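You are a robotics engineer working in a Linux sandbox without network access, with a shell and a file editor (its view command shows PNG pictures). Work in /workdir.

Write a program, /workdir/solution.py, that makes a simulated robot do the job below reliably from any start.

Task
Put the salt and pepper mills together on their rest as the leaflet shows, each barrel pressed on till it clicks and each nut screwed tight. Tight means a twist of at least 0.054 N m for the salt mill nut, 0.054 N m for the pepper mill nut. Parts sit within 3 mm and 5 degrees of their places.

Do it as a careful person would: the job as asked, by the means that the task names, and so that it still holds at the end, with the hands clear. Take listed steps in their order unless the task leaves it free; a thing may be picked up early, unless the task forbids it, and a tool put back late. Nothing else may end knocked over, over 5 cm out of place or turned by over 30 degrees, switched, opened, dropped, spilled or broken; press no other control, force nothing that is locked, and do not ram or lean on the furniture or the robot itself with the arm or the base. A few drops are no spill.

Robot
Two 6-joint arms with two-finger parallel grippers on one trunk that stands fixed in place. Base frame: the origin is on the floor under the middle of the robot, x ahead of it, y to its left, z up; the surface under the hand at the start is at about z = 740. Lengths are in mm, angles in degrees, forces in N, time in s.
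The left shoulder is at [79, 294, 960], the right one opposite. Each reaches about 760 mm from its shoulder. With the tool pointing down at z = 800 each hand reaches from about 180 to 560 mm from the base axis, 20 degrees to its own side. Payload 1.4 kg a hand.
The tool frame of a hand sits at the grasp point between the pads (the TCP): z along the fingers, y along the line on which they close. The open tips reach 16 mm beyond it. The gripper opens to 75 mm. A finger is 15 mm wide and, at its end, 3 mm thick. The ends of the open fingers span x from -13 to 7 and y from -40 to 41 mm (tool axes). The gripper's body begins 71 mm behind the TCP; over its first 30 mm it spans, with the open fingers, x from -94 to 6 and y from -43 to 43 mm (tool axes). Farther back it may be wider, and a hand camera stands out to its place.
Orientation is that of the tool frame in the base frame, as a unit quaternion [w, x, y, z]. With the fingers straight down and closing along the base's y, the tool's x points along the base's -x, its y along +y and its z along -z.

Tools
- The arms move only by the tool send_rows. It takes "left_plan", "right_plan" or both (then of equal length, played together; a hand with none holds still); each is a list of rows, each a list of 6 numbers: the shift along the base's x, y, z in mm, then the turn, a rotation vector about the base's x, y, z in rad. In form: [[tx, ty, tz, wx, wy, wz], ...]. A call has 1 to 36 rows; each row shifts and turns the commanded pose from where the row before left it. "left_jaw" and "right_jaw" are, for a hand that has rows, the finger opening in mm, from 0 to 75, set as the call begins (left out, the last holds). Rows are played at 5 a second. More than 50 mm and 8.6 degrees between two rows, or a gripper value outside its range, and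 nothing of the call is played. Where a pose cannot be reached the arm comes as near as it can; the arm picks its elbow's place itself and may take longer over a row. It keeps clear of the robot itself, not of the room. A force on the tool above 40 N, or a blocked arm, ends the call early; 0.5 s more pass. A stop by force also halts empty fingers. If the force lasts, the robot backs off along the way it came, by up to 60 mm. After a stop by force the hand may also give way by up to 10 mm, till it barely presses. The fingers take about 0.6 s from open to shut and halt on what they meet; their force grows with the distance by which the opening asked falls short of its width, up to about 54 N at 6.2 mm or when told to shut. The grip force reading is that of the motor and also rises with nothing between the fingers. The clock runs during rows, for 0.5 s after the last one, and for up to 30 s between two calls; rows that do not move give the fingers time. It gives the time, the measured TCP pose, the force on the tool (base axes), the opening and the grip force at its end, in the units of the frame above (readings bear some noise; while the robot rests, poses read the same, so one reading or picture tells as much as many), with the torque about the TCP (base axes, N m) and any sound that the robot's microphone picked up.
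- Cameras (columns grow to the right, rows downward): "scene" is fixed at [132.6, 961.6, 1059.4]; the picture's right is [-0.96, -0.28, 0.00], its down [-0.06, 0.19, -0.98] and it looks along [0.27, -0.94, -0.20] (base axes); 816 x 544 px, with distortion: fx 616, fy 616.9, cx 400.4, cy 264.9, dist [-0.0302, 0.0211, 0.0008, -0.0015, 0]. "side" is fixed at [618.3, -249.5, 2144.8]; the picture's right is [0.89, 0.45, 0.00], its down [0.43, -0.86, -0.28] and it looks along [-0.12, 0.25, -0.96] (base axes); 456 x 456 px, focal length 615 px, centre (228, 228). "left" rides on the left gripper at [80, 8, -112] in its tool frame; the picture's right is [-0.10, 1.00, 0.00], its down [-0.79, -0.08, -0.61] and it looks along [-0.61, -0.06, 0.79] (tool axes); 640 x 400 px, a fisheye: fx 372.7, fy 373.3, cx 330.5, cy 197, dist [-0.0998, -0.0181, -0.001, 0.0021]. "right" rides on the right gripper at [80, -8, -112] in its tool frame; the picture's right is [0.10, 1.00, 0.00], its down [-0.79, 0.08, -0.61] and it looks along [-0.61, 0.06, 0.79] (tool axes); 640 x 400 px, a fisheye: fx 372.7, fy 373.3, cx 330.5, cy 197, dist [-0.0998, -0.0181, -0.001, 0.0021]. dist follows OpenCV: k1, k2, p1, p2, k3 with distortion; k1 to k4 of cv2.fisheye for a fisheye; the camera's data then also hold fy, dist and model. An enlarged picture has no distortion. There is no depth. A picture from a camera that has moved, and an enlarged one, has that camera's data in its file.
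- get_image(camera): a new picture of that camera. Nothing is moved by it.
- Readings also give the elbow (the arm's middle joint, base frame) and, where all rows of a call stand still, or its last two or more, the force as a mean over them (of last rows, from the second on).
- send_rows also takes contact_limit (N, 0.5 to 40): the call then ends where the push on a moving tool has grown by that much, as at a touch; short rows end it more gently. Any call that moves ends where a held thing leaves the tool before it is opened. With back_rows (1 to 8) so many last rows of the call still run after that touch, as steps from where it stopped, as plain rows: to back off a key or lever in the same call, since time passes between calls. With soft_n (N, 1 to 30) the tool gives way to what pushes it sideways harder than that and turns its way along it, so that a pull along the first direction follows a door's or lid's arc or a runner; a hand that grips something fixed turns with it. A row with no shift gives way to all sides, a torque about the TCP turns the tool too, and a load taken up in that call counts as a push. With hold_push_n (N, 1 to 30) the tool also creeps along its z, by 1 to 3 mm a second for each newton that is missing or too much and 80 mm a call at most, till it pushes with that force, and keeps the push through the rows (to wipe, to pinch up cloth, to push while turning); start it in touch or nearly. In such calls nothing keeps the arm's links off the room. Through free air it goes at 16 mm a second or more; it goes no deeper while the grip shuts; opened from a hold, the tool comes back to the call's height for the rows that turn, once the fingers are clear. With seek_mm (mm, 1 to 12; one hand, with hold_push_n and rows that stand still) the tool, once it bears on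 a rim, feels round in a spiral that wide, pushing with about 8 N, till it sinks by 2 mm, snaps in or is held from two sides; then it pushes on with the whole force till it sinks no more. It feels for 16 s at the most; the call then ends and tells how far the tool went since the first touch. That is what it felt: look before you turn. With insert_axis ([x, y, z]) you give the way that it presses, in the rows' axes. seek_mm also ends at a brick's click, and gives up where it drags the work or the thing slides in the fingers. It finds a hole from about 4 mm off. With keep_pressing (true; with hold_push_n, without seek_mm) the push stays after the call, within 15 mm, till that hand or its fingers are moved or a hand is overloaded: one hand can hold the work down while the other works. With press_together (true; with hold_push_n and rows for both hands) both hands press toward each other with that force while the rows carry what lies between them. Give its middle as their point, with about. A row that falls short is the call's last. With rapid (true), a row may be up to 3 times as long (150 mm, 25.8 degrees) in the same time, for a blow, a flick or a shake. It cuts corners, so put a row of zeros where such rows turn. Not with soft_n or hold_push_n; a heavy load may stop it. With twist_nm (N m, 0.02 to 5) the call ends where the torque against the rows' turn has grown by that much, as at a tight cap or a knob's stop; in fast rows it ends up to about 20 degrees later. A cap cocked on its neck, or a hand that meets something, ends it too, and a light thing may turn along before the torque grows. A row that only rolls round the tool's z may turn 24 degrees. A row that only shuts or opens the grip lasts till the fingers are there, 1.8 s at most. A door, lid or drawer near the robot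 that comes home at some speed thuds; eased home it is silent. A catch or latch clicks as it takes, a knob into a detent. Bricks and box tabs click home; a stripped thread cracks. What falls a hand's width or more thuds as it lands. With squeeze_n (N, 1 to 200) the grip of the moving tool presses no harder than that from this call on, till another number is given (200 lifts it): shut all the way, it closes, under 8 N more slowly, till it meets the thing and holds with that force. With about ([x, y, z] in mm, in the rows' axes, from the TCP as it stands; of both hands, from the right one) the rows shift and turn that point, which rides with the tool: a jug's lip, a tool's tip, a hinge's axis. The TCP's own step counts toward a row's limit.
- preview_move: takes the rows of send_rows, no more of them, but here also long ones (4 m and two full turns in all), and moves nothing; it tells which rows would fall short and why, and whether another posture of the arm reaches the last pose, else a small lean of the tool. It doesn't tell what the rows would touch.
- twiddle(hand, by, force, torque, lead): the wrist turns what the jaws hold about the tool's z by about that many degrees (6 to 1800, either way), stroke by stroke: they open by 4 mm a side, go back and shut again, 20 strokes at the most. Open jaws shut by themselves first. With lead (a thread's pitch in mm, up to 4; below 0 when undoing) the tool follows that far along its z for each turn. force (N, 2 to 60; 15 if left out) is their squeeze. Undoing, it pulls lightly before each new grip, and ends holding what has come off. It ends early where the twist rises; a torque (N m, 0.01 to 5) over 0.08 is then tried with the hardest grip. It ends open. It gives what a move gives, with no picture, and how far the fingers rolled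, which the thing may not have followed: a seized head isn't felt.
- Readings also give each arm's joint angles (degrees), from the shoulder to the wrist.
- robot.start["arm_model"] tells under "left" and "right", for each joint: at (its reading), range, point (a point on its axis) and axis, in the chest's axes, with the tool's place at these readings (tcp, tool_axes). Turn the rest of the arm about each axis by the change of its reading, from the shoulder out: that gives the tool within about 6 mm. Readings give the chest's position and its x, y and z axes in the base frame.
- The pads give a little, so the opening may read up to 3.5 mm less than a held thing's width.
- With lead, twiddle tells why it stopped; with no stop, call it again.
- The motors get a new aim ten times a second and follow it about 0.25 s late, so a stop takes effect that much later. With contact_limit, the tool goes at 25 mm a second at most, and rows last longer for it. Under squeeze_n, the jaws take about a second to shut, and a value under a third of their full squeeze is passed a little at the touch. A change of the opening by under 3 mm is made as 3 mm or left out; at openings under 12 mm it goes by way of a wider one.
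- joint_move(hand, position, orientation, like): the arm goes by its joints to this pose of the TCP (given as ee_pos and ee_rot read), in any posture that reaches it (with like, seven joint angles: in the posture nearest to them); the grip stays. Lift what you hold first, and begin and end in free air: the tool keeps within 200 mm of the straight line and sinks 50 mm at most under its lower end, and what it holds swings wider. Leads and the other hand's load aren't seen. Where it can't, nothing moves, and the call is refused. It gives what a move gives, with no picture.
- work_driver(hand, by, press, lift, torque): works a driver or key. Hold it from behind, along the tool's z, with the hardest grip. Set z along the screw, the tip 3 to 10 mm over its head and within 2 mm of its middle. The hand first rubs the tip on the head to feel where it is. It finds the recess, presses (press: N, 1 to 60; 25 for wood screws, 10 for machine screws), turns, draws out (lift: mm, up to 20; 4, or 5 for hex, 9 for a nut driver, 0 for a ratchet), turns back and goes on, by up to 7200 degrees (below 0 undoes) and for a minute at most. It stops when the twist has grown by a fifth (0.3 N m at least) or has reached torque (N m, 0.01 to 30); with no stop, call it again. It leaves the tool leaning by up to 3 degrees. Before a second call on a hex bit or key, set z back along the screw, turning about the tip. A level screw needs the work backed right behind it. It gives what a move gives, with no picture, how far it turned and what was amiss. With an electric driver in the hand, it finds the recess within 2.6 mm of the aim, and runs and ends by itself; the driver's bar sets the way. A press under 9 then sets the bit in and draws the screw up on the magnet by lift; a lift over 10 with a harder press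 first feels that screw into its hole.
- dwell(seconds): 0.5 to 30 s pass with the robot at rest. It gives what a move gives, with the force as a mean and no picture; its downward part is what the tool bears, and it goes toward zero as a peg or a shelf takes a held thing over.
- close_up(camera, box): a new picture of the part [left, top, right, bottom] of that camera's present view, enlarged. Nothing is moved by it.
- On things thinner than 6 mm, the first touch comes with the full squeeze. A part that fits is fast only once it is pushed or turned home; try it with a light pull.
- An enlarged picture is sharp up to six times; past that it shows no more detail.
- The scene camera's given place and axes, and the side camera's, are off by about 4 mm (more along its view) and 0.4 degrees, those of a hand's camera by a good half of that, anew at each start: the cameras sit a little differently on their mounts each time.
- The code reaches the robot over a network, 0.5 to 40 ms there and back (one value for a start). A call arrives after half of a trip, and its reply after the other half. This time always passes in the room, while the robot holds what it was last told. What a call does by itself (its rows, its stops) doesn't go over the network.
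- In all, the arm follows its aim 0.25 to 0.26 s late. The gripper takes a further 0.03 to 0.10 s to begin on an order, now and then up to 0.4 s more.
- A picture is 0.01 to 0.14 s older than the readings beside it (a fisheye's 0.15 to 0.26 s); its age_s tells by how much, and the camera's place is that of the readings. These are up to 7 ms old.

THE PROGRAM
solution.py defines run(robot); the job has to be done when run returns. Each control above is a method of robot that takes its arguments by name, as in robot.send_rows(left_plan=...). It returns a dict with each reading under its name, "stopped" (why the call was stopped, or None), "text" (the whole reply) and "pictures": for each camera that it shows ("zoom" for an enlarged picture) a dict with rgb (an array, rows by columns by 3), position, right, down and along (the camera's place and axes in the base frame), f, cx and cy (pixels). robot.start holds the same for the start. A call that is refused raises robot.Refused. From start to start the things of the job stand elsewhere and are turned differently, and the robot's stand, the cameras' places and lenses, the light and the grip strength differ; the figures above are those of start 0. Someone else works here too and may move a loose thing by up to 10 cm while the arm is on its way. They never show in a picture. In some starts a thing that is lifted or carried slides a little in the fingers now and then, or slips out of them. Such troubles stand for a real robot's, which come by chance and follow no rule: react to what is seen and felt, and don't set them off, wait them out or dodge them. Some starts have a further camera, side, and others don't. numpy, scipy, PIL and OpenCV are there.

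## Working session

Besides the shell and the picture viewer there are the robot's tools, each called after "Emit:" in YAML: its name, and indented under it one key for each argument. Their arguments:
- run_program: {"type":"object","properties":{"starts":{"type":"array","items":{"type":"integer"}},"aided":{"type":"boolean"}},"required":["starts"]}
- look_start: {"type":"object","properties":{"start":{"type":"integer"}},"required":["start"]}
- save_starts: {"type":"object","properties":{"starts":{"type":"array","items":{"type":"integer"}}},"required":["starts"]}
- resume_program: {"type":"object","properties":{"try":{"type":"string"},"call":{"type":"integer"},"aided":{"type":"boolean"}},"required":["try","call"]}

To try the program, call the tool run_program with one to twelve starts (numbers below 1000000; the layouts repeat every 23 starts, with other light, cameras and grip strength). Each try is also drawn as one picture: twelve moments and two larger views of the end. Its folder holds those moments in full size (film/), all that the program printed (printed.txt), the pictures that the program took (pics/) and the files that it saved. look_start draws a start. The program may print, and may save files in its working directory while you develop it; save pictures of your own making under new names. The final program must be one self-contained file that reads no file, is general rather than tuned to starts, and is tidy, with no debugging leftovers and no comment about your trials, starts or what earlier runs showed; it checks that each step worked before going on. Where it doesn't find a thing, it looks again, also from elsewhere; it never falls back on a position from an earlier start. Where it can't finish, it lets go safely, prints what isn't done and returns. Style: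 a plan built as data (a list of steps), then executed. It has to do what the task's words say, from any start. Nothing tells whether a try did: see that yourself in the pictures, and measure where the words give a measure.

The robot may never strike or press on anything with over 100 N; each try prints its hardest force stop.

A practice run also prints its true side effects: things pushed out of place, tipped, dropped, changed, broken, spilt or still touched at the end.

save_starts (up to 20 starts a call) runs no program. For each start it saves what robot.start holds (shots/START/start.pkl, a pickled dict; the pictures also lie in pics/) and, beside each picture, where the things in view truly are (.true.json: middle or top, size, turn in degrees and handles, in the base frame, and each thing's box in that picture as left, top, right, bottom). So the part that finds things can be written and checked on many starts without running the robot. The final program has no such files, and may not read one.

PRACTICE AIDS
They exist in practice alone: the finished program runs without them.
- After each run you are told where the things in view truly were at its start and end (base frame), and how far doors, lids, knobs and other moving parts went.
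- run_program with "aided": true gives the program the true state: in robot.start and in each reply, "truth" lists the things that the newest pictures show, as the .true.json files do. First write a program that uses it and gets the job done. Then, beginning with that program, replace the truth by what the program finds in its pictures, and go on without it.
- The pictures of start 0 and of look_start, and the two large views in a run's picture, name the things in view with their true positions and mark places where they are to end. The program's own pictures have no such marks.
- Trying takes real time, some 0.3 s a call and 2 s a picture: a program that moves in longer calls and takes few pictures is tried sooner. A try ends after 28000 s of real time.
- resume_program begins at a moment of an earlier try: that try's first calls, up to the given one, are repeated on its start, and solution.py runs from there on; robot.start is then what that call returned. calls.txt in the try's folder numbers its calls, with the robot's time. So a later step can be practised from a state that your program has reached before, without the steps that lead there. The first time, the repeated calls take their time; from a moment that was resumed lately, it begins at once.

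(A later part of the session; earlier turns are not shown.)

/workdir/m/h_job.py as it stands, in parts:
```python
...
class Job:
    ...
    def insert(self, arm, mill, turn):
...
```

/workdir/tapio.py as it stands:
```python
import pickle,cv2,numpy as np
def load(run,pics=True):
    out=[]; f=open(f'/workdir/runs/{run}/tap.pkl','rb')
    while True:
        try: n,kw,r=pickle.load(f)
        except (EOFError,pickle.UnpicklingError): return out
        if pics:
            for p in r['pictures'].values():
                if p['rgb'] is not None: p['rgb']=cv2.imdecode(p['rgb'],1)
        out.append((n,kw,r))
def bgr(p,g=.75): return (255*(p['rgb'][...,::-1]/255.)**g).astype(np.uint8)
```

```bash
cd /workdir; cat m/g_planner.py m/h_job.py; cat x2.py build.py
```

```text
from f_scene import *


# ---------------------------------------------------------------- choosing grasps, places and paths

PITCHES, BEARINGS = np.meshgrid(np.arange(-147, 148, 6) * DEG, np.arange(36) * 10 * DEG, indexing='ij')
GRASPS = tool_turn(BEARINGS, PITCHES) @ shift(*-GRIP_POINT)
TURNS = spin(2, BEARINGS[0])
BODY_HULLS = [PALM_HULL, Hull(box_corners((-75, -30, -190), (-13, 30, -101))), Hull(box_corners((-20, -14, -136), (72, 14, -114)))]
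CAMERA_CORNERS = box_corners((-13, -13, -23), (13, 13, 2))
LINK_BALLS = ((2, (-60, 0, 130), 32), (2, (-60, 0, 190), 30), (3, (0, 0, 0), 38), (3, (-55, 0, 74), 40), (3, (0, 0, 74), 38))
SHELF_FRONT, SHELF_TOP = 172, 900
BARE = 0.035
DETOUR = 7.0

# A place for a part: its pose, the heights above it that the hand passes, the things that the fingers
# may come close to there, and what the rest of the way costs for each of the TURNS of the part.
Place = namedtuple('Place', 'pose rises beside onward')


def short_of(value, wanted, scale):
    return (np.maximum(wanted - value, 0) / scale) ** 2


def skins(things):
    return np.concatenate([np.empty((0, 3))] + [carry(thing.pose, thing.shape.skin) for thing in things])


def link_balls(arm, q):
    frames = links(arm.side, q)
    return [(carry(arm.hand.stand() @ frames[k], np.array([centre], float)), radius) for k, centre, radius in LINK_BALLS]


def hand_corners(arm, opening):
    """The corners of the fingers, and those of the rest of the hand."""
    finger = np.concatenate([hull.corners for hull in FINGER_HULLS]) + [0, opening / 2, 0]
    body = [hull.corners for hull in BODY_HULLS] + [carry(arm.camera.local, CAMERA_CORNERS)]
    return np.r_[finger, finger * [1, -1, 1]], np.concatenate(body)


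def gaps(arm, T, q, opening, points, off_fingers=True):
    """For each pose, the least distance from the arm to the points; off_fingers marks those that count for the fingers."""
    local = carry(inverse(T), points)
    near = ((local - [-10, 0, -85]) ** 2).sum(-1) < 150 ** 2
    X = local[near]
    beside = np.c_[X[:, 0], np.abs(X[:, 1]) - opening / 2, X[:, 2]]
    to_fingers = np.where(np.broadcast_to(off_fingers, near.shape)[near], np.minimum(*(hull.distance(beside) for hull in FINGER_HULLS)), 99)
    to_body = [hull.distance(X) for hull in BODY_HULLS + [Hull(carry(arm.camera.local, CAMERA_CORNERS))]]
    gap = np.full(near.shape, 50.0)
    gap[near] = np.min([to_fingers] + to_body, axis=0)
    gap, high = gap.min(1, initial=50), points[points[:, 2] > TABLE + 45]
    for centres, radius in link_balls(arm, q):
        gap = np.minimum(gap, cdist(centres[:, 0], high).min(1, initial=999) - radius)
    return gap


class Planner:
    def __init__(self, scene, arms):
        self.scene, self.arms = scene, arms
        self.floor, self.span = 920.0, (-450.0, 450.0)
        self.strangers = np.empty((0, 3))

    def take_stock(self):
        """Opens the space over the table once all parts are found, and notes what else stands there."""
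        known, busy = skins(self.scene.things), self.scene.busy
        busy[cdist(TABLE_CELLS[:, :2], known[:, :2]).min(1) < 28] = 0
        cells = TABLE_CELLS[np.isfinite(busy) & (busy > BARE) & (TABLE_CELLS[:, :2] % 20 == 0).all(1)]
        self.strangers = np.concatenate([cells + height * UP for height in (20, 60)])
        self.floor, self.span = TABLE, (min(-450, known[:, 1].min() - 70), max(450, known[:, 1].max() + 70))

    def obstacles(self, arm):
        """The things, and points on the other arm."""
        other = next(other for other in self.arms if other is not arm)
        points = [carry(other.hand.pose, np.concatenate(hand_corners(other, other.opening)))]
        points += [centre + radius * np.r_[np.eye(3), -np.eye(3)] for centre, radius in link_balls(other, other.hand.q)]
        return [thing for thing in self.scene.things if thing is not arm.held], np.concatenate(points)

    def clearance(self, arm, T, q, opening, beside=(), absent=()):
        """For each pose, the least distance to any thing, the table or the limits of the free space."""
        things, other_arm = self.obstacles(arm)
        far = np.r_[skins(thing for thing in things if thing not in [*beside, *absent]), other_arm]
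        points = np.r_[far, skins(thing for thing in things if thing in beside and thing not in absent)]
        gap = gaps(arm, T, q, opening, points, np.arange(len(points)) < len(far))
        fingers, body = (carry(T, corners) for corners in hand_corners(arm, opening))
        x, y, z = np.moveaxis(np.concatenate([fingers + 7 * UP, body], 1), -1, 0)
        limits = [z - self.floor, np.maximum(x - SHELF_FRONT, z - SHELF_TOP), y - self.span[0], self.span[1] - y]
        return np.minimum(gap, np.min(limits, axis=(0, 2)))

    def strain(self, arm, T, opening, beside=(), absent=(), sight=None):
        """A cost for each pose of the hand, infinite where it cannot go; sight is a point that it should see."""
        q, room = arm.hand.readings_for(T)
        cost = np.full(len(T), np.inf)
        able = np.flatnonzero((room > 2 * DEG) & (carry(T, np.concatenate(hand_corners(arm, opening)))[..., 2].min(1) > self.floor - 5))
        if not len(able):
            return cost
        gap = self.clearance(arm, T[able], q[able], opening, beside, absent)
        able, gap = able[gap > 2.5], gap[gap > 2.5]
        T, q = T[able], q[able]
        cost[able] = short_of(room[able], 12 * DEG, 7 * DEG) + short_of(gap, 14, 6) + (q[:, 5] / 2.2) ** 2 + (q[:, 4] - np.pi / 2) ** 2
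        cost[able] += 2 * (gaps(arm, T, q, opening, self.strangers, False) < 8)
        if sight is not None:
            points = skins(thing for thing in self.obstacles(arm)[0] if thing not in [*beside, *absent])
            eyes = (T @ arm.camera.local)[:, :3, 3]
            for part in (0.2, 0.4, 0.55, 0.7, 0.82):
                cost[able] += 0.8 * (cdist(eyes + part * (sight - eyes), points).min(1, initial=99) < 15)
        return cost

    def strain_at(self, arm, part, place, T):
        """The cost of each pose of a hand that takes the part from the place or brings it there."""
        opening = min(75, PARTS[part.kind].width + 14)
        cost = self.strain(arm, T, opening, [part, *place.beside], [part], carry(place.pose, part.shape.centre[None])[0])
        for rise in place.rises:
            able = np.isfinite(cost)
            cost[able] = np.maximum(cost[able], self.strain(arm, shift(z=rise) @ T[able], opening, [part, *place.beside], [part]))
        return cost + ((np.arccos(np.clip(-T[:, 2, 2], -1, 1)) - 20 * DEG) / (35 * DEG)) ** 2

    def grasp_costs(self, part, place):
        """The cost of each grasp by each arm, with the part at the place."""
        T = (place.pose @ shift(z=PARTS[part.kind].grip) @ GRASPS).reshape(-1, 4, 4)
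        costs = np.full((2, len(T)), np.inf)
        sound = np.isfinite(self.grasp_faults(part)).ravel()
        costs[:, sound] = [self.strain_at(arm, part, place, T[sound]) for arm in self.arms]
        return costs.reshape(2, *PITCHES.shape)

    @staticmethod
    def grasp_faults(part):
        """The cost of each grasp as such: the part has to stay off the palm and in sight, and its lugs off the pads."""
        held = inverse(shift(z=PARTS[part.kind].grip) @ GRASPS[:, 0])
        gap = np.min([hull.distance(carry(held, part.shape.skin)).min(1) for hull in BODY_HULLS], axis=0)
        bottom = held[:, :3, 3] - camera_mount('left')[:3, 3]
        cost = np.where(gap > 5, short_of(np.arctan2(-bottom[:, 0], bottom[:, 2]), 14 * DEG, 4 * DEG), np.inf)[:, None] + 0 * BEARINGS
        if part.kind == 'ring':
            aside = np.abs(wrap(BEARINGS, np.pi))
            cost = cost + np.where(aside < 45 * DEG, (aside / (35 * DEG)) ** 2, np.inf)
        return cost

    def free_places(self, part):
        """Places on the bare table where the part can be set down on its way."""
        others = skins(thing for thing in self.scene.things if thing is not part)
        taken = np.r_[others, TABLE_CELLS[self.scene.busy > BARE]]
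        room = cKDTree(taken[:, :2]).query(TABLE_CELLS[:, :2])[0]
        places = []
        for resting in part.shape.restings[:1] + [T for T in part.shape.restings if part.kind == 'barrel' and abs(T[2, 2]) < 0.1]:
            lies = tilt(resting) > 0.1
            wide = np.hypot(*carry(resting, part.shape.skin)[:, :2].T).max()
            for wish in ((330, 0), (450, 0), (560, 0), (330, 200), (330, -200), (470, 230), (470, -230)):
                merit = np.where(room > wide + 14, 1.5 * np.minimum(room, 80) - np.linalg.norm(TABLE_CELLS[:, :2] - wish, axis=1), -np.inf)
                for bearing in np.array([-45, 0, 45] if lies else [0]) * DEG:
                    if np.isfinite(merit.max()):
                        places.append(Place(shift(*TABLE_CELLS[merit.argmax()]) @ spin(2, bearing) @ resting, [HOVER], [], None))
        return places

    def plan(self, part, origin, goal):
        """The arm and the grasp for the next leg of the part's way to the goal, and the places where that leg may end."""
        def turned_costs(place):
            costs = self.grasp_costs(part, place).astype(np.float32)
            return np.stack([np.roll(costs, -k, axis=-1) for k in range(len(TURNS))])

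        def cheapest(costs, place):
            return (costs + place.onward[:, None, None, None]).min(0)

        faults = self.grasp_faults(part)
        first, onward, stops = self.grasp_costs(part, origin) + faults, cheapest(turned_costs(goal), goal), []
        if (first + onward).min() > DETOUR + 5:
            stops = self.free_places(part)
            tables = [turned_costs(stop) for stop in stops]
            for _ in range(2):
                stops = [stop._replace(onward=(costs + faults + onward).min((1, 2, 3)) + DETOUR) for stop, costs in zip(stops, tables)]
                onward = np.min([onward] + [cheapest(costs, stop) for stop, costs in zip(stops, tables)], axis=0)
        total = first + onward
        if not np.isfinite(total.min()):
            raise Trouble(f'no way is found to bring the {part.kind} to its place')
        which, *grasp = np.unravel_index(total.argmin(), total.shape)
        note('plan', part, self.arms[which], grasp, first[which][tuple(grasp)], total.min(), len(stops))
        return self.arms[which], shift(z=PARTS[part.kind].grip) @ GRASPS[tuple(grasp)], [goal] + stops

    def choose_place(self, arm, places):
        """The best of the places for the part as it sits in the hand, and its pose there."""
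        part, options = arm.held, []
        for place in places:
            poses = place.pose @ TURNS @ spin(2, -part.key)
            costs, able = place.onward.astype(float), np.isfinite(place.onward)
            if able.any():
                costs[able] += self.strain_at(arm, part, place, poses[able] @ inverse(part.local))
                options.append((costs.min(), place, poses[costs.argmin()]))
        cost, place, T = min(options, key=lambda option: option[0], default=(np.inf, None, None))
        if not np.isfinite(cost):
            raise Trouble(f'the {part.kind} cannot be brought anywhere as it is held')
        return place, T

    def vantage(self, arm, point, distance, yaw, pitch, beside=()):
        """The cost and the pose of a hand whose camera sees the point from about this distance and direction."""
        options = grid(np.arange(-100, 101, 12.5) * DEG, np.arange(-18, 55, 8) * DEG, distance + np.array([0, 50, 110, 180]))
        ahead = arm.camera.local[:3, 3] + options[:, 2:] * [-np.sin(23 * DEG), 0, np.cos(23 * DEG)]
        T = shift(*point) @ tool_turn(options[:, 0], options[:, 1]) @ shift(*-ahead.T)
        cost = (((options - [yaw, pitch, distance]) / [25 * DEG, 15 * DEG, 70]) ** 2).sum(1)
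        cost += self.strain(arm, T, 75, beside, sight=point)
        able = np.isfinite(cost)
        if able.any():
            cost[able] += short_of(self.clearance(arm, T[able], arm.hand.readings_for(T[able])[0], 75), 30, 8)
        return cost.min(), T[cost.argmin()]

    @staticmethod
    def way_up(arm, T, level):
        """Joint angles that raise the hand to the level, drawing in and leaning no more than it must."""
        inward = unit((shoulder(arm.side) - T[:3, 3]) * [1, 1, 0])
        options = grid(np.arange(-40, 241, 20.0), np.arange(0, 51, 10) * DEG)
        options = options[np.argsort(np.abs(options[:, 0]) + 150 * options[:, 1])]
        poses = shift(*(T[:3, 3] + options[:, :1] * inward).T)
        poses[:, :3, :3] = Rotation.from_rotvec(options[:, 1:] * np.cross(UP, inward)).as_matrix() @ T[:3, :3]
        corners = []
        for rise in np.linspace(0, level - T[2, 3], max(0, int((level - T[2, 3]) / 45) + 2))[1:] if level > T[2, 3] else []:
            q, room = arm.hand.readings_for(shift(z=rise) @ poses)
            corners.append(q[(room > 4 * DEG).argmax()])
        return corners

    def route(self, arm, goal, opening):
        """The corners of a joint path to the goal that keeps well clear of everything."""
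        options = []
        for level in (0, 830, 890, 945, 1000, 1055):
            corners = [*self.way_up(arm, arm.hand.pose, level), *self.way_up(arm, goal, level)[::-1], arm.joints(goal)]
            q = np.r_[[arm.hand.q], paced(arm.side, np.array([arm.hand.q, *corners]), 14)]
            bends = np.linspace(arm.hand.bend(q[0]), arm.hand.bend(q[-1]), len(q))
            T = arm.hand.stand() @ forward(arm.side, q + bends)
            gap = self.clearance(arm, T, q, opening)
            if arm.held:
                things, other_arm = self.obstacles(arm)
                held, shape = T @ arm.held.local, arm.held.shape
                gap = np.minimum(gap, shape.distance(carry(inverse(held), np.r_[skins(things), other_arm])).min(1))
                gap = np.minimum(gap, carry(held, shape.skin)[..., 2].min(1) - TABLE)
            ends = [gap[k] + 0.3 * np.linalg.norm(T[:, :3, 3] - T[k, :3, 3], axis=1) for k in (0, -1)]
            shortfall = (np.minimum(np.minimum(*ends), 28) - gap).max()
            if gap.min() > min(4, gap[0] - 1, gap[-1] - 1):
                crossing = (gaps(arm, T, q, opening, self.strangers) < 20).mean()
                options.append((len(q) / 25 + (max(shortfall, 0) / 5) ** 2 + 8 * crossing, corners))
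        if not options:
            raise Trouble(f'no free path is found for the {arm.side} arm')
        return min(options, key=lambda option: option[0])[1]
from g_planner import *


# ---------------------------------------------------------------- the work

SURVEY = [(x, y, pitch) for y, order in ((120, 1), (370, -1))
          for x, pitch in ((280, -10), (390, 2), (470, 15), (500, 28))[::order]]
LOOK_ABOVE = 22
TOUCH = 4.2
COUNTS = {'holder': 1, **{kind: 2 for kind in PARTS}}
USUAL_RESTINGS = [(kind, SHAPES[kind].restings[kind == 'barrel']) for kind in COUNTS if kind != 'shaft']


class Mill:
    def __init__(self, name, x):
        self.name, self.recess = name, shift(x, 9.5, 13)
        self.parts = {}


class Job:
    def __init__(self, robot):
        self.scene = Scene()
< truncated 46 characters >ief, side) for side in ('right', 'left')]
        self.planner = Planner(self.scene, self.arms)
        self.mills = {'salt': Mill('salt', -50), 'pepper': Mill('pepper', 50)}

    @property
    def rest(self):
        return self.scene.of_kind('rest')[0]

    # -- getting about

    def travel(self, arm, T, jaw=None):
        for other in self.arms:
            if other is not arm and not other.parked and not other.held:
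                self.park(other)
        self.go(arm, T, jaw)

    def go(self, arm, T, jaw=None):
        arm.move(self.planner.route(arm, T, max(arm.opening, jaw or 0)), jaw=jaw)
        arm.rebase(0.5)

    def park(self, arm):
        self.go(arm, shift(250, -370 * SIDES[arm.side], 990) @ tool_turn(0, 0))
        arm.parked = True

    def see(self, arm, *things, **options):
        """Looks at the things; each has to be there."""
        for thing, seen in zip(things, self.scene.look(arm, *things, **options)):
            if seen is False:
                raise Trouble(f'the {thing.kind} is not where it should be')

    # -- finding the things

    def survey_poses(self):
        return [(arm, shift(x, -y * SIDES[arm.side], 970) @ tool_turn(0, pitch * DEG)) for arm in self.arms for x, y, pitch in SURVEY]

    def find_rest(self):
        for arm in self.arms:
            self.go(arm, shift(300, -300 * SIDES[arm.side], 980) @ tool_turn(0, 0), 75)
            self.scene.see_fingers(arm)
        for arm, T in sorted(self.survey_poses(), key=lambda view: (abs(view[1][1, 3]), abs(view[1][0, 3] - 380) // 60)):
            self.travel(arm, T)
            self.scene.scan(arm, [('rest', np.eye(4))], [('rest', np.eye(4))])
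            if self.scene.of_kind('rest'):
                return
        raise Trouble('the rest is not found')

    def calibrate(self):
        """Each hand looks at the rest from three sides, which shows how its arm truly stands."""
        for arm in sorted(self.arms, key=lambda arm: arm.parked):
            bearing = np.arctan2(*(self.rest.centre - shoulder(arm.side))[1::-1])
            for yaw, pitch in ((-35, 20), (0, 0), (35, 20)):
                self.travel(arm, self.planner.vantage(arm, self.rest.centre, 330, bearing + yaw * DEG, pitch * DEG)[1])
                self.see(arm, self.rest)
            self.scene.see_fingers(arm)

    def find_parts(self):
        for arm, T in sorted(self.survey_poses(), key=lambda view: view[0].parked):
            self.travel(arm, T)
            self.scene.scan(arm, USUAL_RESTINGS, USUAL_RESTINGS)
        note('things', self)
        for kind, count in COUNTS.items():
            found = sorted(self.scene.of_kind(kind), key=lambda thing: -np.mean(thing.supports))
            if len(found) < count:
                raise Trouble(f'a {kind} is not found')
            for thing in found[count:]:
                self.scene.things.remove(thing)
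        self.planner.take_stock()

    def choose_part(self, mill, kind):
        """The part of this kind that belongs to the mill: the paler one is the salt mill's."""
        pair = sorted(self.scene.of_kind(kind), key=lambda thing: np.mean(thing.tones))
        free = [thing for thing in pair if all(thing is not other.parts.get(kind) for other in self.mills.values())]
        return free[-1] if mill.name == 'salt' else free[0]

    # -- taking and setting down

    def take(self, arm, part, grasp, rise):
        """Comes down on the part from rise above it and grips it; False if it has to be planned anew."""
        handling, planned = PARTS[part.kind], part.keyed_pose @ grasp
        self.travel(arm, shift(z=rise) @ planned, handling.width + 16)
        self.see(arm, part)
        change = step_between(planned, part.keyed_pose @ grasp)
        if np.linalg.norm(change[:3]) > 6 or (part.kind in ('ring', 'barrel') and np.linalg.norm(change[3:]) > 8 * DEG):
            return False
        grasp = inverse(part.pose) @ part.keyed_pose @ grasp if part.kind == 'ring' else inverse(part.pose) @ aligned_copy(planned, part, grasp)
        arm.glide(shift(z=14) @ part.pose @ grasp)
        arm.rebase()
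        self.see(arm, part)
        arm.glide(shift(z=3) @ part.pose @ grasp, 6)
        arm.rebase()
        arm.play([arm.joints(part.pose @ grasp)])
        arm.settle(part.pose @ grasp)
        self.grip(arm, part)
        return True

    def grip(self, arm, part):
        handling = PARTS[part.kind]
        arm.hold(6, jaw=0, squeeze_n=32)
        note('grip', arm, part)
        if not handling.width - 4.5 < arm.opening < handling.width + 3:
            arm.hold(4, jaw=handling.width + 16)
            raise Trouble(f'the {part.kind} is not between the fingers')
        part.hang_on(arm.hand)
        at_pads = inverse(part.local) @ shift(*GRIP_POINT)
        part.loosen(turned(at_pads, spread(0.5, 3, 0.3, 2, 0.7, 0.7)))
        for along in (-8, 8):
            part.confine(arm.hand, np.array([0, 0, handling.grip + along]), 1, 0, 0.15)
        part.doubt = turned(at_pads, spread(2.5, 0.3, 2.5, 1, 5, 1))
        if part.kind == 'shaft' and arm.opening < 6.8:
            part.feel_key(arm.hand.pose[:3, 1])
        arm.held = part

    def let_go(self, arm):
        arm.play([arm.hand.q])
        arm.hold(4, jaw=PARTS[arm.held.kind].width + 14)
        arm.held = None

    def lower(self, arm, pose_at, entry, bottom):
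        """Lowers the held part, steering it until it is at the entry; True if it meets something above the bottom.

        pose_at(height) is the part's way. It is counted in heights above the place where the part belongs.
        """
        part, pauses = arm.held, 0
        height = asked = self.height(part, pose_at)
        while height > bottom and asked > bottom - 14:
            off = np.linalg.norm((part.pose[:3, 3] - pose_at(height)[:3, 3])[:2])
            far = entry - height > 16 and asked - max(bottom, 0) > 20
            if entry + 0.5 < height < entry + 4 and off > 1.1 and pauses < 4:
                pauses += 1
            else:
                asked = max(bottom, 0) + 10 if far else asked - (2.5 if height < entry + 9 else 5)
            if far:
                arm.glide(pose_at(asked) @ inverse(part.local), contact_limit=9)
            else:
                arm.play([arm.joints(pose_at(asked) @ inverse(part.local))])
            height = self.height(part, pose_at)
            note('lower', arm, asked, pose_at(asked) @ inverse(part.local))
            if arm.wrench[2] > TOUCH and height - asked > 2:
                return True
            if height > entry + 0.5 or far:
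                arm.rebase(0.6, arm.joints(pose_at(height) @ inverse(part.local)))
        return False

    @staticmethod
    def height(part, pose_at):
        return part.pose[2, 3] - pose_at(0)[2, 3]

    def wiggle(self, arm, pose_at, radius, twist):
        """Rubs the held part round on what it has met, turning it to and fro; True if it sinks."""
        part = arm.held
        start = self.height(part, pose_at)
        for size in (0.5, 1):
            turns = np.linspace(0, 4 * np.pi, 17)[1:]
            path = [shift(*(size * radius * np.array([np.cos(a), np.sin(a)]))) @ pose_at(start - 5) @ spin(2, size * twist * np.sin(a / 2))
                    for a in turns]
            arm.play([arm.joints(T @ inverse(part.local)) for T in [*path, pose_at(start - 5)]])
            note('wiggle', arm, start, self.height(part, pose_at))
            if self.height(part, pose_at) < start - 2:
                return True
        return False

    def set_down(self, arm, T):
        part = arm.held
        self.travel(arm, shift(z=HOVER) @ T @ inverse(part.local))
        self.see(arm, part)
        arm.glide(shift(z=12) @ T @ inverse(part.local))
        arm.rebase()
        self.lower(arm, lambda height: shift(z=height) @ T, 5, -1)
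        self.let_go(arm)
        T = self.scene.laid(part.kind, part.pose)
        part.reset(None, T, lying(T, 2, 2))
        part.doubt = lying(T, 8, 6)
        arm.glide(shift(z=HOVER) @ arm.hand.pose)
        self.see(arm, part)

    # -- building the mills

    def seat_pose(self, mill, kind):
        """Where the part belongs, turned as its key asks."""
        guide = {'ring': 'foot', 'head': 'shaft'}.get(kind)
        T = self.rest.pose @ mill.recess @ shift(z=PARTS[kind].seat)
        return shift(*T[:3, 3]) @ spin(2, heading(mill.parts[guide].keyed_pose) if guide else 0.0)

    def goal(self, mill, kind):
        handling, T = PARTS[kind], self.seat_pose(mill, kind)
        onward = np.zeros(len(TURNS))
        if kind in ('ring', 'head'):
            onward[np.abs(wrap(BEARINGS[0], SHAPES[kind].key_period)) > 0.01] = np.inf
        if kind == 'foot':
            out = min((T[:3, 3] - shoulder(side) for side in SIDES), key=np.linalg.norm)
            onward = (wrap(BEARINGS[0] - np.arctan2(out[1], out[0]), np.pi) / (40 * DEG)) ** 2
        rises = np.linspace(0, handling.entries[0][0] + LOOK_ABOVE - handling.slides, 3)[1:]
        return Place(shift(z=handling.slides) @ T, rises, [self.rest, *mill.parts.values()], onward)

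    def on_axis(self, mill, part, guide, turn, height):
        """The upright pose of the part at a height above its seat, on the axis of the guide."""
        seat = self.seat_pose(mill, part.kind)
        axis = self.rest.pose @ mill.recess if guide == 'rest' else mill.parts[guide].pose
        place = axis[:3, 3] + axis[:3, 2] * (seat[2, 3] + height - axis[2, 3]) / axis[2, 2]
        if part.kind in ('ring', 'head'):
            turn += wrap(heading(seat) - part.key - turn, part.shape.key_period)
        return shift(*place) @ spin(2, turn)

    def line_up(self, arm, mill, guide, turn, height, steady):
        """Brings the held part over the guide, by pictures that show both."""
        part = arm.held
        for _ in range(3):
            around = carry(part.pose, box_corners((-28, -28, -42), (28, 28, min(55, part.shape.height))))
            self.see(arm, part, self.rest if guide == 'rest' else mill.parts[guide], frame=around, steady=steady)
            T = self.on_axis(mill, part, guide, turn, height) @ inverse(part.local)
            note('line_up', arm, T, part)
            miss = step_between(T @ part.local, part.pose)
            if np.linalg.norm(miss[:2]) < 2.5 and np.linalg.norm(miss[3:]) < 3 * DEG:
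                return
            arm.glide(T, 4)
            arm.rebase()

    def insert(self, arm, mill, turn):
        part = arm.held
        entries, slides = PARTS[part.kind].entries, PARTS[part.kind].slides
        top = entries[0][0] + LOOK_ABOVE
        self.travel(arm, self.on_axis(mill, part, entries[0][1], turn, top + 6) @ inverse(part.local))
        for (entry, guide), (next_entry, next_guide) in itertools.pairwise([*entries, (None, None)]):
            first = guide == entries[0][1]
            self.line_up(arm, mill, guide, turn, top if first else entry + 9, not first)

            def pose_at(height):
                return self.on_axis(mill, part, guide, turn, height)

            bottom = next_entry + 11 if next_guide else slides - 2.5 if part.kind == 'sleeve' else -1
            while self.lower(arm, pose_at, entry, bottom) and self.height(part, pose_at) > slides:
                twist = {'ring': 6 * DEG, 'head': 16 * DEG}.get(part.kind, 0)
                if not self.wiggle(arm, pose_at, 3, twist):
                    raise Trouble(f'the {part.kind} is held up {self.height(part, pose_at):.0f} mm above its seat')
        note('met', arm, self.height(part, pose_at))
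        self.let_go(arm)
        self.seat(mill, part)
        arm.glide(shift(z=22) @ arm.hand.pose)
        self.see(arm, part)
        note('seated', self, mill, part)
        arm.glide(shift(z=top - 32) @ arm.hand.pose, 20)

    def seat(self, mill, part):
        """From now on the part is taken to sit in the mill."""
        base = mill.parts.get('foot', self.rest)
        local = (mill.recess if base is self.rest else shift(z=PARTS[part.kind].seat))
        local = local @ spin(2, heading(inverse(base.pose @ local) @ part.pose))
        play = 0.6 if base is self.rest else 0.3
        part.reset(base, local, spread(play, play, 0.5, 0.4, 0.4, 0))
        part.doubt = spread(play + 0.3, play + 0.3, 4, 2, 2, 0)
        mill.parts[part.kind] = part

    def fit_part(self, mill, kind):
        mill = self.mills[mill]
        part = self.choose_part(mill, kind)
        for _ in range(5):
            goal = self.goal(mill, kind)
            beside = [part.parent] if part.parent else []
            arm, grasp, places = self.planner.plan(part, Place(part.keyed_pose, [HOVER], beside, None), goal)
            if not self.take(arm, part, grasp, HOVER):
                continue
            arm.glide(shift(z=28) @ arm.hand.pose, 8)
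            self.see(arm, part)
            place, T = self.planner.choose_place(arm, places)
            if place is goal:
                return self.insert(arm, mill, heading(T))
            self.set_down(arm, T)
        raise Trouble(f'the {kind} did not get to its place')


def aligned_copy(planned, part, grasp):
    """The grasp on the part as it now lies, turned about the part's axis to where it was planned."""
    return part.pose @ spin(2, heading(inverse(part.pose) @ planned @ inverse(grasp))) @ grasp


Step = namedtuple('Step', 'words action arguments')
PLAN = [Step('find the rest', Job.find_rest, ()), Step('calibrate the arms', Job.calibrate, ()), Step('find the parts', Job.find_parts, ())]
PLAN += [Step(f"fit the {mill} mill's {kind}", Job.fit_part, (mill, kind)) for kind in PARTS for mill in ('salt', 'pepper')]


def run(robot):
    job = Job(robot)
    for step in PLAN:
        step.action(job, *step.arguments)
def run(robot):
    t0=time.time(); first=0
    if RESUME: job=restore(robot,f'/workdir/runs/{RESUME[0]}/ck_{RESUME[1]}.pkl'); first=RESUME[1]
    else: job=Job(Tap(robot))
    try:
        for k,step in list(enumerate(PLAN))[first:LAST]:
            checkpoint(job,k); log('=====',k,step.words,f'clock {STATE["tap"].clock:.0f} real {time.time()-t0:.0f} cpu {time.process_time():.0f}')
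            step.action(job,*step.arguments)
        checkpoint(job,k+1); log('===== end',k+1)
    except Exception as e:
        log(traceback.format_exc()[-900:]); print('FAIL',k,step.words,repr(e))
    print(STATE['tap'].t)
import sys,glob,re
# usage: build.py final | build.py driver.py LAST [run step]
src=''
for f in sorted(glob.glob('/workdir/m/[a-z]_*.py')):
    src+=re.sub(r'^from [a-z]_\w+ import \*\n','',open(f).read(),flags=re.M)
if sys.argv[1]=='final':
    src=re.sub(r'^ *note\(.*\)\n','',src,flags=re.M)
else:
    R=(sys.argv[3],int(sys.argv[4])) if len(sys.argv)>3 else None
    src+='\n'+open('/workdir/dev.py').read()+f'\nLAST={sys.argv[2]}\nRESUME={R!r}\n'+open('/workdir/'+sys.argv[1]).read()
    if R:
        import pickle; print('resume at call',pickle.load(open(f'/workdir/runs/{R[0]}/ck_{R[1]}.pkl','rb')))
open('/workdir/solution.py','w').write(src); compile(src,'solution.py','exec'); print(len(src.split('\n')),'lines')
```

```bash
cd /workdir; cat dev.py; cat lg.sh; cat t_fr.py; ls runs | tail; ./lg.sh 018_start0 8 60
```

```text
# ---- development harness (never part of the final program)
import pickle, time, sys, io, os, traceback
np.set_printoptions(precision=1,suppress=True,linewidth=220)
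LOG=None; STATE=dict(view=None,n=0,im=None,tap=None)
def log(*a):
    global LOG
    if LOG is None: LOG=open('log.txt','w')
    t=STATE['tap']; print(f"[{t.n if t else 0}]",*a,file=LOG,flush=True)
class Tap:
    def __init__(s,robot,n=0):
        s.robot=robot; s.start=robot.start; s.Refused=robot.Refused; s.f=open('tap.pkl','wb'); s.n=n; s.t={}; STATE['tap']=s; s.clock=0
        s.put('start',{},robot.start)
    def put(s,name,kw,r):
        r=dict(r); r['pictures']={k:dict(v,rgb=None) for k,v in r.get('pictures',{}).items()}
        pickle.dump((name,kw,r),s.f); s.f.flush()
    def __getattr__(s,name):
        def call(**kw):
            t=time.time(); r=getattr(s.robot,name)(**kw); s.n+=1; a=s.t.setdefault(name,[0,0]); a[0]+=1; a[1]+=round(time.time()-t,1)
            s.put(name,kw,r); s.clock=r.get('clock',s.clock)
            extra=[l for l in r['text'].split('\n') if re.search('sound|click|thud|crack|leant|reach|slid|left the|heard',l)]
            if r['stopped'] or (extra and name!='preview_move'): log('!!',name,r['stopped'],' | '.join(extra)[:300])
            return r
        return call
def canvas(view):
    if STATE['view'] is not view:
        STATE['view']=view; STATE['n']+=1; STATE['im']=(255*(view.rgb[...,::-1]/255.)**.7).astype(np.uint8).copy(); STATE['row']=0
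    return STATE['im']
def draw(view,T,points,col,text=None):
    im=canvas(view)
    for u in view.project(carry(T,points)): im[max(0,min(639,int(u[1]+.5))):int(u[1]+2.5),max(0,int(u[0]+.5)):int(u[0]+2.5)]=col
    if text: STATE['row']+=1; cv2.putText(im,text,(4,640-20*STATE['row']+10),0,.65,(0,255,255),2)
    os.makedirs('v',exist_ok=True); cv2.imwrite(f"v/{STATE['n']:03d}.jpg",im,[cv2.IMWRITE_JPEG_QUALITY,85])
def tw(x): return np.r_[x[:3],np.degrees(x[3:])]
def note(tag,*a):
    if tag=='observe':
        arm,view,thing,F,moved=a; d=step_between(thing.pose,arm.camera.pose@F.pose)
        draw(view,F.pose,F.points,(0,255,0) if F.support>.3 else (0,0,255),f'{thing.kind} {F.support:.2f}')
        log(f"v{STATE['n']} {arm.side[0]} see {thing.kind} {F.support:.2f} s{F.surprise:.0f} n{len(F.points)} d{tw(d)[:5]}",'MOVED' if moved else '')
    elif tag=='key':
        view,thing,T,votes=a; draw(view,T,thing.shape.key_edges(inverse(T)[:3,3],thing.key).points,(255,0,255))
        v=np.roll(votes,-votes.argmax()); log(f"    key {thing.key/DEG:.1f} now {votes.argmax()*.5:.1f} peak {votes.max():.0f} next {v[16:-16].max():.0f} world {heading(thing.keyed_pose)/DEG:.1f}")
    elif tag=='inspect':
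        hint,best,close=a; canvas(close); draw(close,np.eye(4),np.zeros((0,3)),0,f'hint {hint.kind} {hint.support:.2f}')
        log(f"v{STATE['n']} inspect {hint.kind} {hint.support:.2f} at {hint.pose[:2,3]} ->",[(b.kind,round(float(b.support),2),round(float(b.evidence),1)) for b in best[:3]])
    elif tag=='things':
        for t in sorted(a[0].scene.things,key=lambda t:t.kind): log('THING',t.kind,t.centre,f'key {heading(t.keyed_pose)/DEG:.0f} sup',np.round(t.supports,2).tolist(),'tone',np.array(t.tones))
        for arm in a[0].arms: log(arm.side,*(arm.hand.errors/Hand.UNITS)[:2],arm.camera.local[:3,3])
        cv2.imwrite('busy.png',cv2.resize(np.clip(a[0].scene.busy.reshape(66,-1)*2500,0,255).astype(np.uint8)[::-1,::-1],None,fx=5,fy=5,interpolation=0))
    elif tag=='plan':
        part,arm,g,c1,c,n=a; log(f'PLAN {part.kind} at {part.centre} {arm.side} pitch {PITCHES[tuple(g)]/DEG:.0f} bearing {BEARINGS[tuple(g)]/DEG:.0f} pick {c1:.1f} total {c:.1f} stops {n}')
    elif tag=='grip':
        arm,part=a; log('grip',part.kind,arm.opening,'force',arm.wrench[:3],'pads on part',carry(inverse(part.pose)@arm.hand.pose,GRIP_POINT[None])[0])
    elif tag=='lower':
        arm,h,T=a; log(f'  lower {h:.1f} miss',arm.miss(T,arm.held.local[:3,3]),'F',arm.wrench[:3])
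    elif tag=='line_up':
        arm,T,part=a; log('line_up miss',arm.miss(T,part.local[:3,3]),'turn',tw(step_between(T,arm.hand.pose))[3:])
    elif tag=='wiggle': log('  wiggle',f'{a[1]:.1f} -> {a[2]:.1f}',a[0].wrench[:3])
    elif tag=='met': log('met',a[1])
    elif tag=='seated':
        job,mill,part=a; log('SEATED',mill.name,part.kind,tw(to_twist(inverse(job.seat_pose(mill,part.kind))@part.pose))[:3],f'tilt {tilt(part.pose)/DEG:.1f}')
    else: log(tag,*a)
class Pk(pickle.Pickler):
    def persistent_id(s,o):
        if isinstance(o,Tap): return ('tap',)
        if isinstance(o,type) and globals().get(o.__name__) is o and o.__name__ in ('Job','Mill','Scene','Belief','Thing','Frame','Hand','Arm','Planner','Place'): return ('cls',o.__name__)
        if isinstance(o,(Hull,Lathe)): return ('shape',[k for k,v in SHAPES.items() if v is o][0])
class Un(pickle.Unpickler):
    def persistent_load(s,p): return STATE['tap'] if p[0]=='tap' else globals()[p[1]] if p[0]=='cls' else SHAPES[p[1]]
def checkpoint(job,name):
    for arm in job.arms: arm.reply=dict(arm.reply,pictures={})
    with open(f'ck_{name}.pkl','wb') as f: pickle.dump(STATE['tap'].n,f); Pk(f).dump(job)
def restore(robot,path):
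    f=open(path,'rb'); n=pickle.load(f); Tap(robot,n); return Un(f).load()
#!/bin/bash
# lg.sh run step [max lines]
sed -n "/===== $2 /,\$p" /workdir/runs/$1/log.txt | grep -v "^  File\|^    [a-z~^]\|^     *[~^]" | cut -c1-140 | grep -v "${4:-zzzz}" | head -${3:-100}
import sys; sys.path.insert(0,'m')
from d_belief import *
from tapio import load
def series(run,side):
    C=load(run,False); q=joint_readings(side,C[0][2]); T=forward(side,q); out=[(0,q,q,1,np.array([q]))]
    for k,(n,kw,r) in enumerate(C):
        if n=='send_rows' and f'{side}_plan' in kw:
            path=[]
            for row in kw[f'{side}_plan']:
                T=pose(T[:3,3]+row[:3],cv2.Rodrigues(np.array(row[3:],float))[0]@T[:3,:3]); path.append(joints_for(side,T)[0])
            q=joint_readings(side,r); out.append((k,path[-1],q,len(path),np.array(path)))
            if r['stopped']: T=forward(side,q)
    return out
if __name__=='__main__':
    np.set_printoptions(precision=2,suppress=True,linewidth=200)
    S=series(sys.argv[1],sys.argv[2])
    for a,b in zip(S,S[1:]):
        if int(sys.argv[3])<=b[0]<=int(sys.argv[4]):
            print(f'{b[0]:3d} n{b[3]:2d} ',' | '.join(f'{dc:6.2f}{dq:6.2f} e{e:5.2f}' for dc,dq,e in zip((b[1]-a[1])/DEG,(b[2]-a[2])/DEG,(b[1]-b[2])/DEG)))
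014_start19
014_start7
015_start0
015_start10
016_start0
016_start10
017_start0
017_start10
018_start0
018_start10
[284] ===== 8 fit the pepper mill's ring clock 342 real 791 cpu 51
[284] PLAN ring at [717.3 -99.5 751. ] right pitch 51 bearing 200 pick 5.4 total 7.1 stops 0
[286] v87 r see ring 0.21 s9 n166 d[15.2  5.4  1.8  0.8 -0.1] MOVED
[286] Traceback (most recent call last):
<run_path>.Trouble: the ring is not where it should be
```

```bash
cd /workdir; OMP_NUM_THREADS=1 python3 t_fr.py 018_start0 right 275 290; grep -n "ring" runs/018_start0/log.txt | head -30 | cut -c1-150; sed -n 280,290p runs/018_start0/calls.txt | cut -c1-200; cat runs/018_start0/printed.txt | tail -5; ls runs/018_start0
```

```text
275 n17   -0.00  0.06 e-0.06 |  -0.95  0.81 e 0.07 |  -0.37 -0.12 e-0.22 |   1.31 -0.24 e 0.17 |  -0.00 -0.31 e-0.29 |  -0.00  0.41 e 0.07
276 n 1   -0.08 -0.07 e-0.07 |   0.41  0.09 e 0.39 |   0.18  0.09 e-0.13 |  -0.61 -0.21 e-0.24 |  -0.03  0.05 e-0.36 |  -0.02 -0.20 e 0.25
277 n 1   -0.06  0.00 e-0.13 |   0.30 -0.16 e 0.84 |   0.11  0.31 e-0.34 |  -0.40 -0.39 e-0.25 |   0.01  0.05 e-0.40 |   0.03 -0.11 e 0.39
278 n 1    0.00 -0.02 e-0.10 |   0.27  0.06 e 1.05 |   0.10 -0.02 e-0.21 |  -0.38 -0.00 e-0.63 |   0.01  0.01 e-0.41 |   0.01 -0.08 e 0.47
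279 n 1   -0.02 -0.00 e-0.12 |   0.30  0.01 e 1.34 |   0.09  0.03 e-0.16 |  -0.38 -0.07 e-0.93 |   0.00  0.00 e-0.41 |   0.00 -0.01 e 0.49
280 n 1    0.22  0.00 e 0.09 |  -0.89 -0.10 e 0.55 |  -0.18  0.01 e-0.34 |   0.97  0.01 e 0.03 |   0.76  0.04 e 0.31 |  -0.22 -0.12 e 0.38
281 n 4    0.00  0.09 e-0.00 |   0.00  0.02 e 0.53 |   0.00  0.01 e-0.35 |   0.00 -0.02 e 0.05 |   0.00  0.06 e 0.25 |   0.00  0.00 e 0.38
282 n 4    0.07 -0.03 e 0.10 |  -2.41 -1.55 e-0.33 |  -1.20 -0.83 e-0.71 |   3.48  2.69 e 0.84 |   0.09  0.11 e 0.23 |  -0.15 -0.07 e 0.30
284 n 9   -0.15 -0.17 e 0.12 |  -7.09 -6.77 e-0.64 | -15.26-16.05 e 0.07 |  22.50 23.15 e 0.19 |   0.10  0.01 e 0.32 |  -0.26 -0.22 e 0.26
285 n30  -37.31-37.12 e-0.06 |  40.26 40.31 e-0.69 | -40.84-43.33 e 2.57 | -44.53-43.13 e-1.21 | -47.45-47.00 e-0.13 | -78.26-78.00 e-0.00
20:[33] v14 inspect ring 0.81 at [470.  176.4] -> [('ring', 0.83, 9.1)]
21:[33] v14 l see ring 0.83 s1 n187 d[ 0.1 -0.   0.7 -0.1 -0.4] 
30:[37] v17 l see ring 0.84 s2 n191 d[ 0.7 -0.2 -0.8 -0.1 -0.2] 
38:[41] v21 inspect ring 0.46 at [773.1 118.3] -> [('holder', 0.44, 3.6), ('holder', 0.44, 3.5)]
44:[44] v23 inspect ring 0.79 at [ 715.8 -103.5] -> [('ring', 0.76, 7.7)]
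45:[44] v23 l see ring 0.74 s3 n173 d[-0.2  0.1 -2.8  0.1  0.2] 
50:[47] v26 inspect ring 0.46 at [764.6 115.6] -> [('holder', 0.42, 3.2), ('holder', 0.41, 2.9)]
89:[78] v48 r see ring 0.59 s2 n179 d[ 7.   2.3 -0.3 -0.6  0.3] MOVED
107:[85] v54 r see ring 0.80 s1 n119 d[-0.8 -0.3  0.8 -0.2  0. ] 
120:[88] v56 r see ring 0.81 s1 n136 d[-3.4  0.6  0.6 -0.2  0.2] MOVED
147:[96] THING ring [469.1 175.3 751. ] key 85 sup [0.83, 0.84] tone [0.4]
148:[96] THING ring [716.9 -99.6 751. ] key 173 sup [0.74, 0.59, 0.8, 0.81] tone [-0.8]
156:[96] PLAN foot at [ 580.1 -268.3  754.2] right pitch 21 bearing 290 pick 0.0 total 0.1 stops 0
187:[125] PLAN foot at [566.8 400.1 754. ] left pitch -15 bearing 250 pick 0.8 total 2.6 stops 0
223:[161] PLAN shaft at [ 587.9 -166.5  827.7] right pitch 27 bearing 280 pick 0.0 total 0.5 stops 0
258:[198] PLAN shaft at [ 588.3 -100.9  826. ] right pitch 33 bearing 260 pick 0.2 total 0.3 stops 0
291:[228] ===== 7 fit the salt mill's ring clock 277 real 657 cpu 49
292:[228] PLAN ring at [469.2 175.6 751. ] right pitch 51 bearing 10 pick 3.0 total 7.2 stops 0
293:[230] v81 r see ring 0.85 s12 n162 d[ 1.6 -3.4 -0.3  0.1  0.2] 
295:[232] v82 r see ring 0.86 s6 n158 d[-0.4 -1.  -0.7  0.1  0.3] 
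297:[236] grip ring 32.9 force [-1.4 -1.   0.4] pads on part [ 0.8  0.3 19.4]
298:[238] v83 r see ring 0.89 s4 n116 d[ 0.1 -0.3  1.4  0.2 -0.1] 
300:[241] v84 r see ring 0.87 s1 n112 d[-0.4  0.3  0.1 -0.  -0.1] 
326:[263] v85 r see ring 0.85 s0 n110 d[-0.3  0.2  0.  -0.  -0.1] 
348:[283] v86 r see ring 0.88 s0 n97 d[ 0.1 -0.1  0.3 -0.2  0.3] 
350:[283] SEATED salt ring [1.7 1.  0.9] tilt 0.3
351:[284] ===== 8 fit the pepper mill's ring clock 342 real 791 cpu 51
352:[284] PLAN ring at [717.3 -99.5 751. ] right pitch 51 bearing 200 pick 5.4 total 7.1 stops 0
353:[286] v87 r see ring 0.21 s9 n166 d[15.2  5.4  1.8  0.8 -0.1] MOVED
366:<run_path>.Trouble: the ring is not where it should be
280 336.8 s send_rows
281 338.3 s send_rows
282 339.6 s send_rows
283 339.6 s close_up
284 342.1 s send_rows
285 348.9 s send_rows
286 348.9 s close_up
FAIL 8 fit the pepper mill's ring Trouble('the ring is not where it should be')
{'send_rows': [194, 459.9999999999999], 'close_up': [92, 291.50000000000006]}
busy.png
calls.txt
ck_0.pkl
ck_1.pkl
ck_2.pkl
ck_3.pkl
ck_4.pkl
ck_5.pkl
ck_6.pkl
ck_7.pkl
ck_8.pkl
film
film.png
log.txt
pics
printed.txt
solution.py
tap.pkl
v
```

View /workdir/runs/018_start0/v/087.jpg

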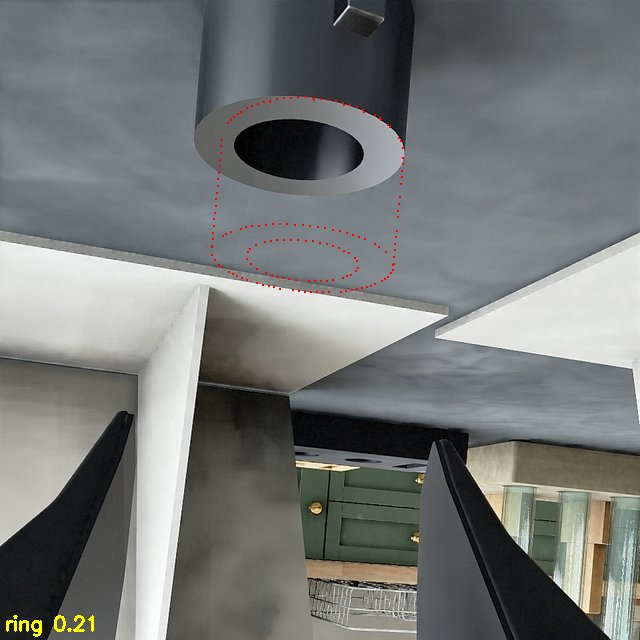

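```bash
cd /workdir; cat tapio.py; OMP_NUM_THREADS=1 python3 - <<'E'
import sys; sys.path.insert(0,'m')
from d_belief import *
from tapio import load
np.set_printoptions(precision=2,suppress=True,linewidth=200)
C=load('018_start0',False)
for k in (284,285,286):
    n,kw,r=C[k]; print(k,n); print(r['text'][:1500]); 
    if n=='send_rows': print(np.array(kw['right_plan'])[-8:])
    else: print(kw,{a:b for a,b in r['pictures']['zoom'].items() if a!='rgb'})
E
```

```text
import pickle,cv2,numpy as np
def load(run,pics=True):
    out=[]; f=open(f'/workdir/runs/{run}/tap.pkl','rb')
    while True:
        try: n,kw,r=pickle.load(f)
        except (EOFError,pickle.UnpicklingError): return out
        if pics:
            for p in r['pictures'].values():
                if p['rgb'] is not None: p['rgb']=cv2.imdecode(p['rgb'],1)
        out.append((n,kw,r))
def bgr(p,g=.75): return (255*(p['rgb'][...,::-1]/255.)**g).astype(np.uint8)
284 send_rows
clock: 342.1
left_ee_pos: [251.1, 381.4, 992.8]
left_ee_rot: [0.006, 0.007, 1.0, 0.01]
left_force: [0.3, 0.4, -0.1]
left_moment: [-0.03, 0.0, 0.01]
left_opening: 67.5
left_grip_force: 0.1
left_joint angles: [-18.4, -6.0, 0.0, 107.3, 77.7, 90.9, -19.2]
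left_elbow: [53.0, 298.0, 1223.0]
right_ee_pos: [405.0, 20.7, 933.2]
right_ee_rot: [0.426, 0.23, 0.866, -0.122]
right_force: [0.4, 0.3, -0.2]
right_moment: [0.0, -0.02, 0.0]
right_opening: 47.8
right_grip_force: 0.0
right_joint angles: [55.8, 42.0, 0.0, 64.7, 68.9, 142.5, 83.5]
right_elbow: [169.7, -137.0, 1156.1]
right joints allow a turn about the tool's z of: [30.0, -210.0]
chest position: [-0.2, 0.1, 959.9]
chest axes: [[1.0, 0.0, 0.0], [0.0, 1.0, 0.0], [0.0, 0.0, 1.0]]
[[ 0.05 -0.27 12.82 -0.    0.    0.  ]
 [ 0.16 -0.08 19.58  0.   -0.   -0.  ]
 [ 0.15 -0.07 18.82  0.   -0.   -0.  ]
 [ 0.11 -0.13 18.1   0.   -0.   -0.  ]
 [ 0.11 -0.11 17.33  0.   -0.   -0.  ]
 [ 0.09 -0.09 14.42  0.    0.   -0.  ]
 [ 0.06 -0.05  8.59  0.    0.   -0.  ]
 [-0.02 -0.07  3.22  0.    0.   -0.  ]]
285 send_rows
clock: 348.9
left_ee_pos: [251.1, 381.4, 992.8]
left_ee_rot: [0.006, 0.007, 1.0, 0.01]
left_force: [-0.4, 0.2, -0.8]
left_moment: [-0.02, 0.01, 0.01]
left_opening: 67.5
left_grip_force: 0.2
left_joint angles: [-18.4, -6.0, 0.0, 107.3, 77.7, 90.9, -19.2]
left_elbow: [53.0, 298.0, 1223.0]
right_ee_pos: [718.1, -89.5, 808.8]
right_ee_rot: [0.426, -0.084, 0.9, 0.047]
right_force: [0.9, 0.4, 0.4]
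right_moment: [-0.01, 0.03, 0.02]
right_opening: 51.0
right_grip_force: 0.0
right_joint angles: [18.7, 82.3, 0.0, 21.4, 25.8, 95.5, 5.5]
right_elbow: [327.0, -210.0, 995.0]
right joints allow a turn about the tool's z of: [110.0, -120.0]
chest position: [-0.2, 0.1, 959.9]
chest axes: [[1.0, 0.0, 0.0], [0.0, 1.0, 0.0], [0.0, 0.0, 1.0]]
[[ -8.97  -2.76 -17.16  -0.02   0.07   0.  ]
 [ -6.54  -1.97 -19.97  -0.02   0.05   0.  ]
 [ -0.38   0.04 -27.67  -0.    -0.     0.  ]
 [  6.69   2.38 -11.48   0.    -0.     0.  ]
 [  6.29   2.24 -10.18   0.    -0.     0.  ]
 [  4.35   1.57  -9.07   0.    -0.     0.  ]
 [  2.17   0.79  -5.68   0.    -0.     0.  ]
 [  0.71   0.26  -2.14   0.    -0.     0.  ]]
286 close_up
2.24 times; it has an f, cx and cy of its own
{'camera': 'right', 'box': [225, 4, 460, 229]} {'position': array([ 584.4, -122.9,  820. ]), 'right': array([-0.25,  0.97, -0.06]), 'down': array([0.01, 0.07, 1.  ]), 'along': array([ 0.97,  0.25, -0.03]), 'f': 836.3, 'cx': 283.0, 'cy': 547.2, 'age_s': 0.243}
```

```bash
cd /workdir; cat replay.py; ls runs/018_start0/pics | tail -3; cat t_obs.py | head -40
```

```text
import pickle,cv2,glob,os,sys,numpy as np
from tapio import load
class Fake:
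    class Refused(Exception): pass
    def __init__(s,run):
        s.calls=load(run,False); s.start=s.calls[0][2]; s.k=0
        s.files=sorted(glob.glob(f'/workdir/runs/{run}/pics/*_zoom.png'),key=lambda f:int(os.path.basename(f).split('_')[0])); s.p=0
        n=sum(c[0]=='close_up' for c in s.calls); s.files=s.files[-n:]
    def __getattr__(s,name):
        def call(**kw):
            s.k+=1
            if s.k>=len(s.calls): raise SystemExit('end of replay')
            n,_,r=s.calls[s.k]
            assert n==name,(s.k,n,name)
            if name=='close_up':
                r['pictures']['zoom']['rgb']=cv2.imread(s.files[s.p])[...,::-1].copy(); s.file=s.files[s.p]; s.p+=1
            return r
        return call
def module(path):
    import types; m=types.ModuleType('sol'); sys.modules['sol']=m; exec(compile(open(path).read(),path,'exec'),m.__dict__); return m
320_zoom.png
323_zoom.json
323_zoom.png
# collect all accepted observations of runs -> obs.pkl
import sys,os,pickle,numpy as np
from replay import *
out=[]
for run in sys.argv[1:]:
    m=module(f'/workdir/runs/{run}/solution.py'); fake=Fake(run)
    os.makedirs('/tmp/rp',exist_ok=True); os.chdir('/tmp/rp')
    def note(tag,*a):
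        if tag=='observe':
            arm,view,thing,F,moved=a
            out.append(dict(run=run,call=fake.k,file=fake.file,kind=thing.kind,T=F.pose,key=thing.key,support=F.support,world=arm.camera.pose@F.pose,prior=m.inverse(arm.camera.pose)@thing.pose,held=arm.held is thing,f=view.f,cx=view.centre[0]+.5,cy=view.centre[1]+.5,mount=arm.camera.local.copy(),opening=arm.opening))
    m.note=note
    try: m.run(fake)
    except SystemExit: pass
    os.chdir('/workdir')
pickle.dump(out,open('obs.pkl','wb')); print(len(out))
```

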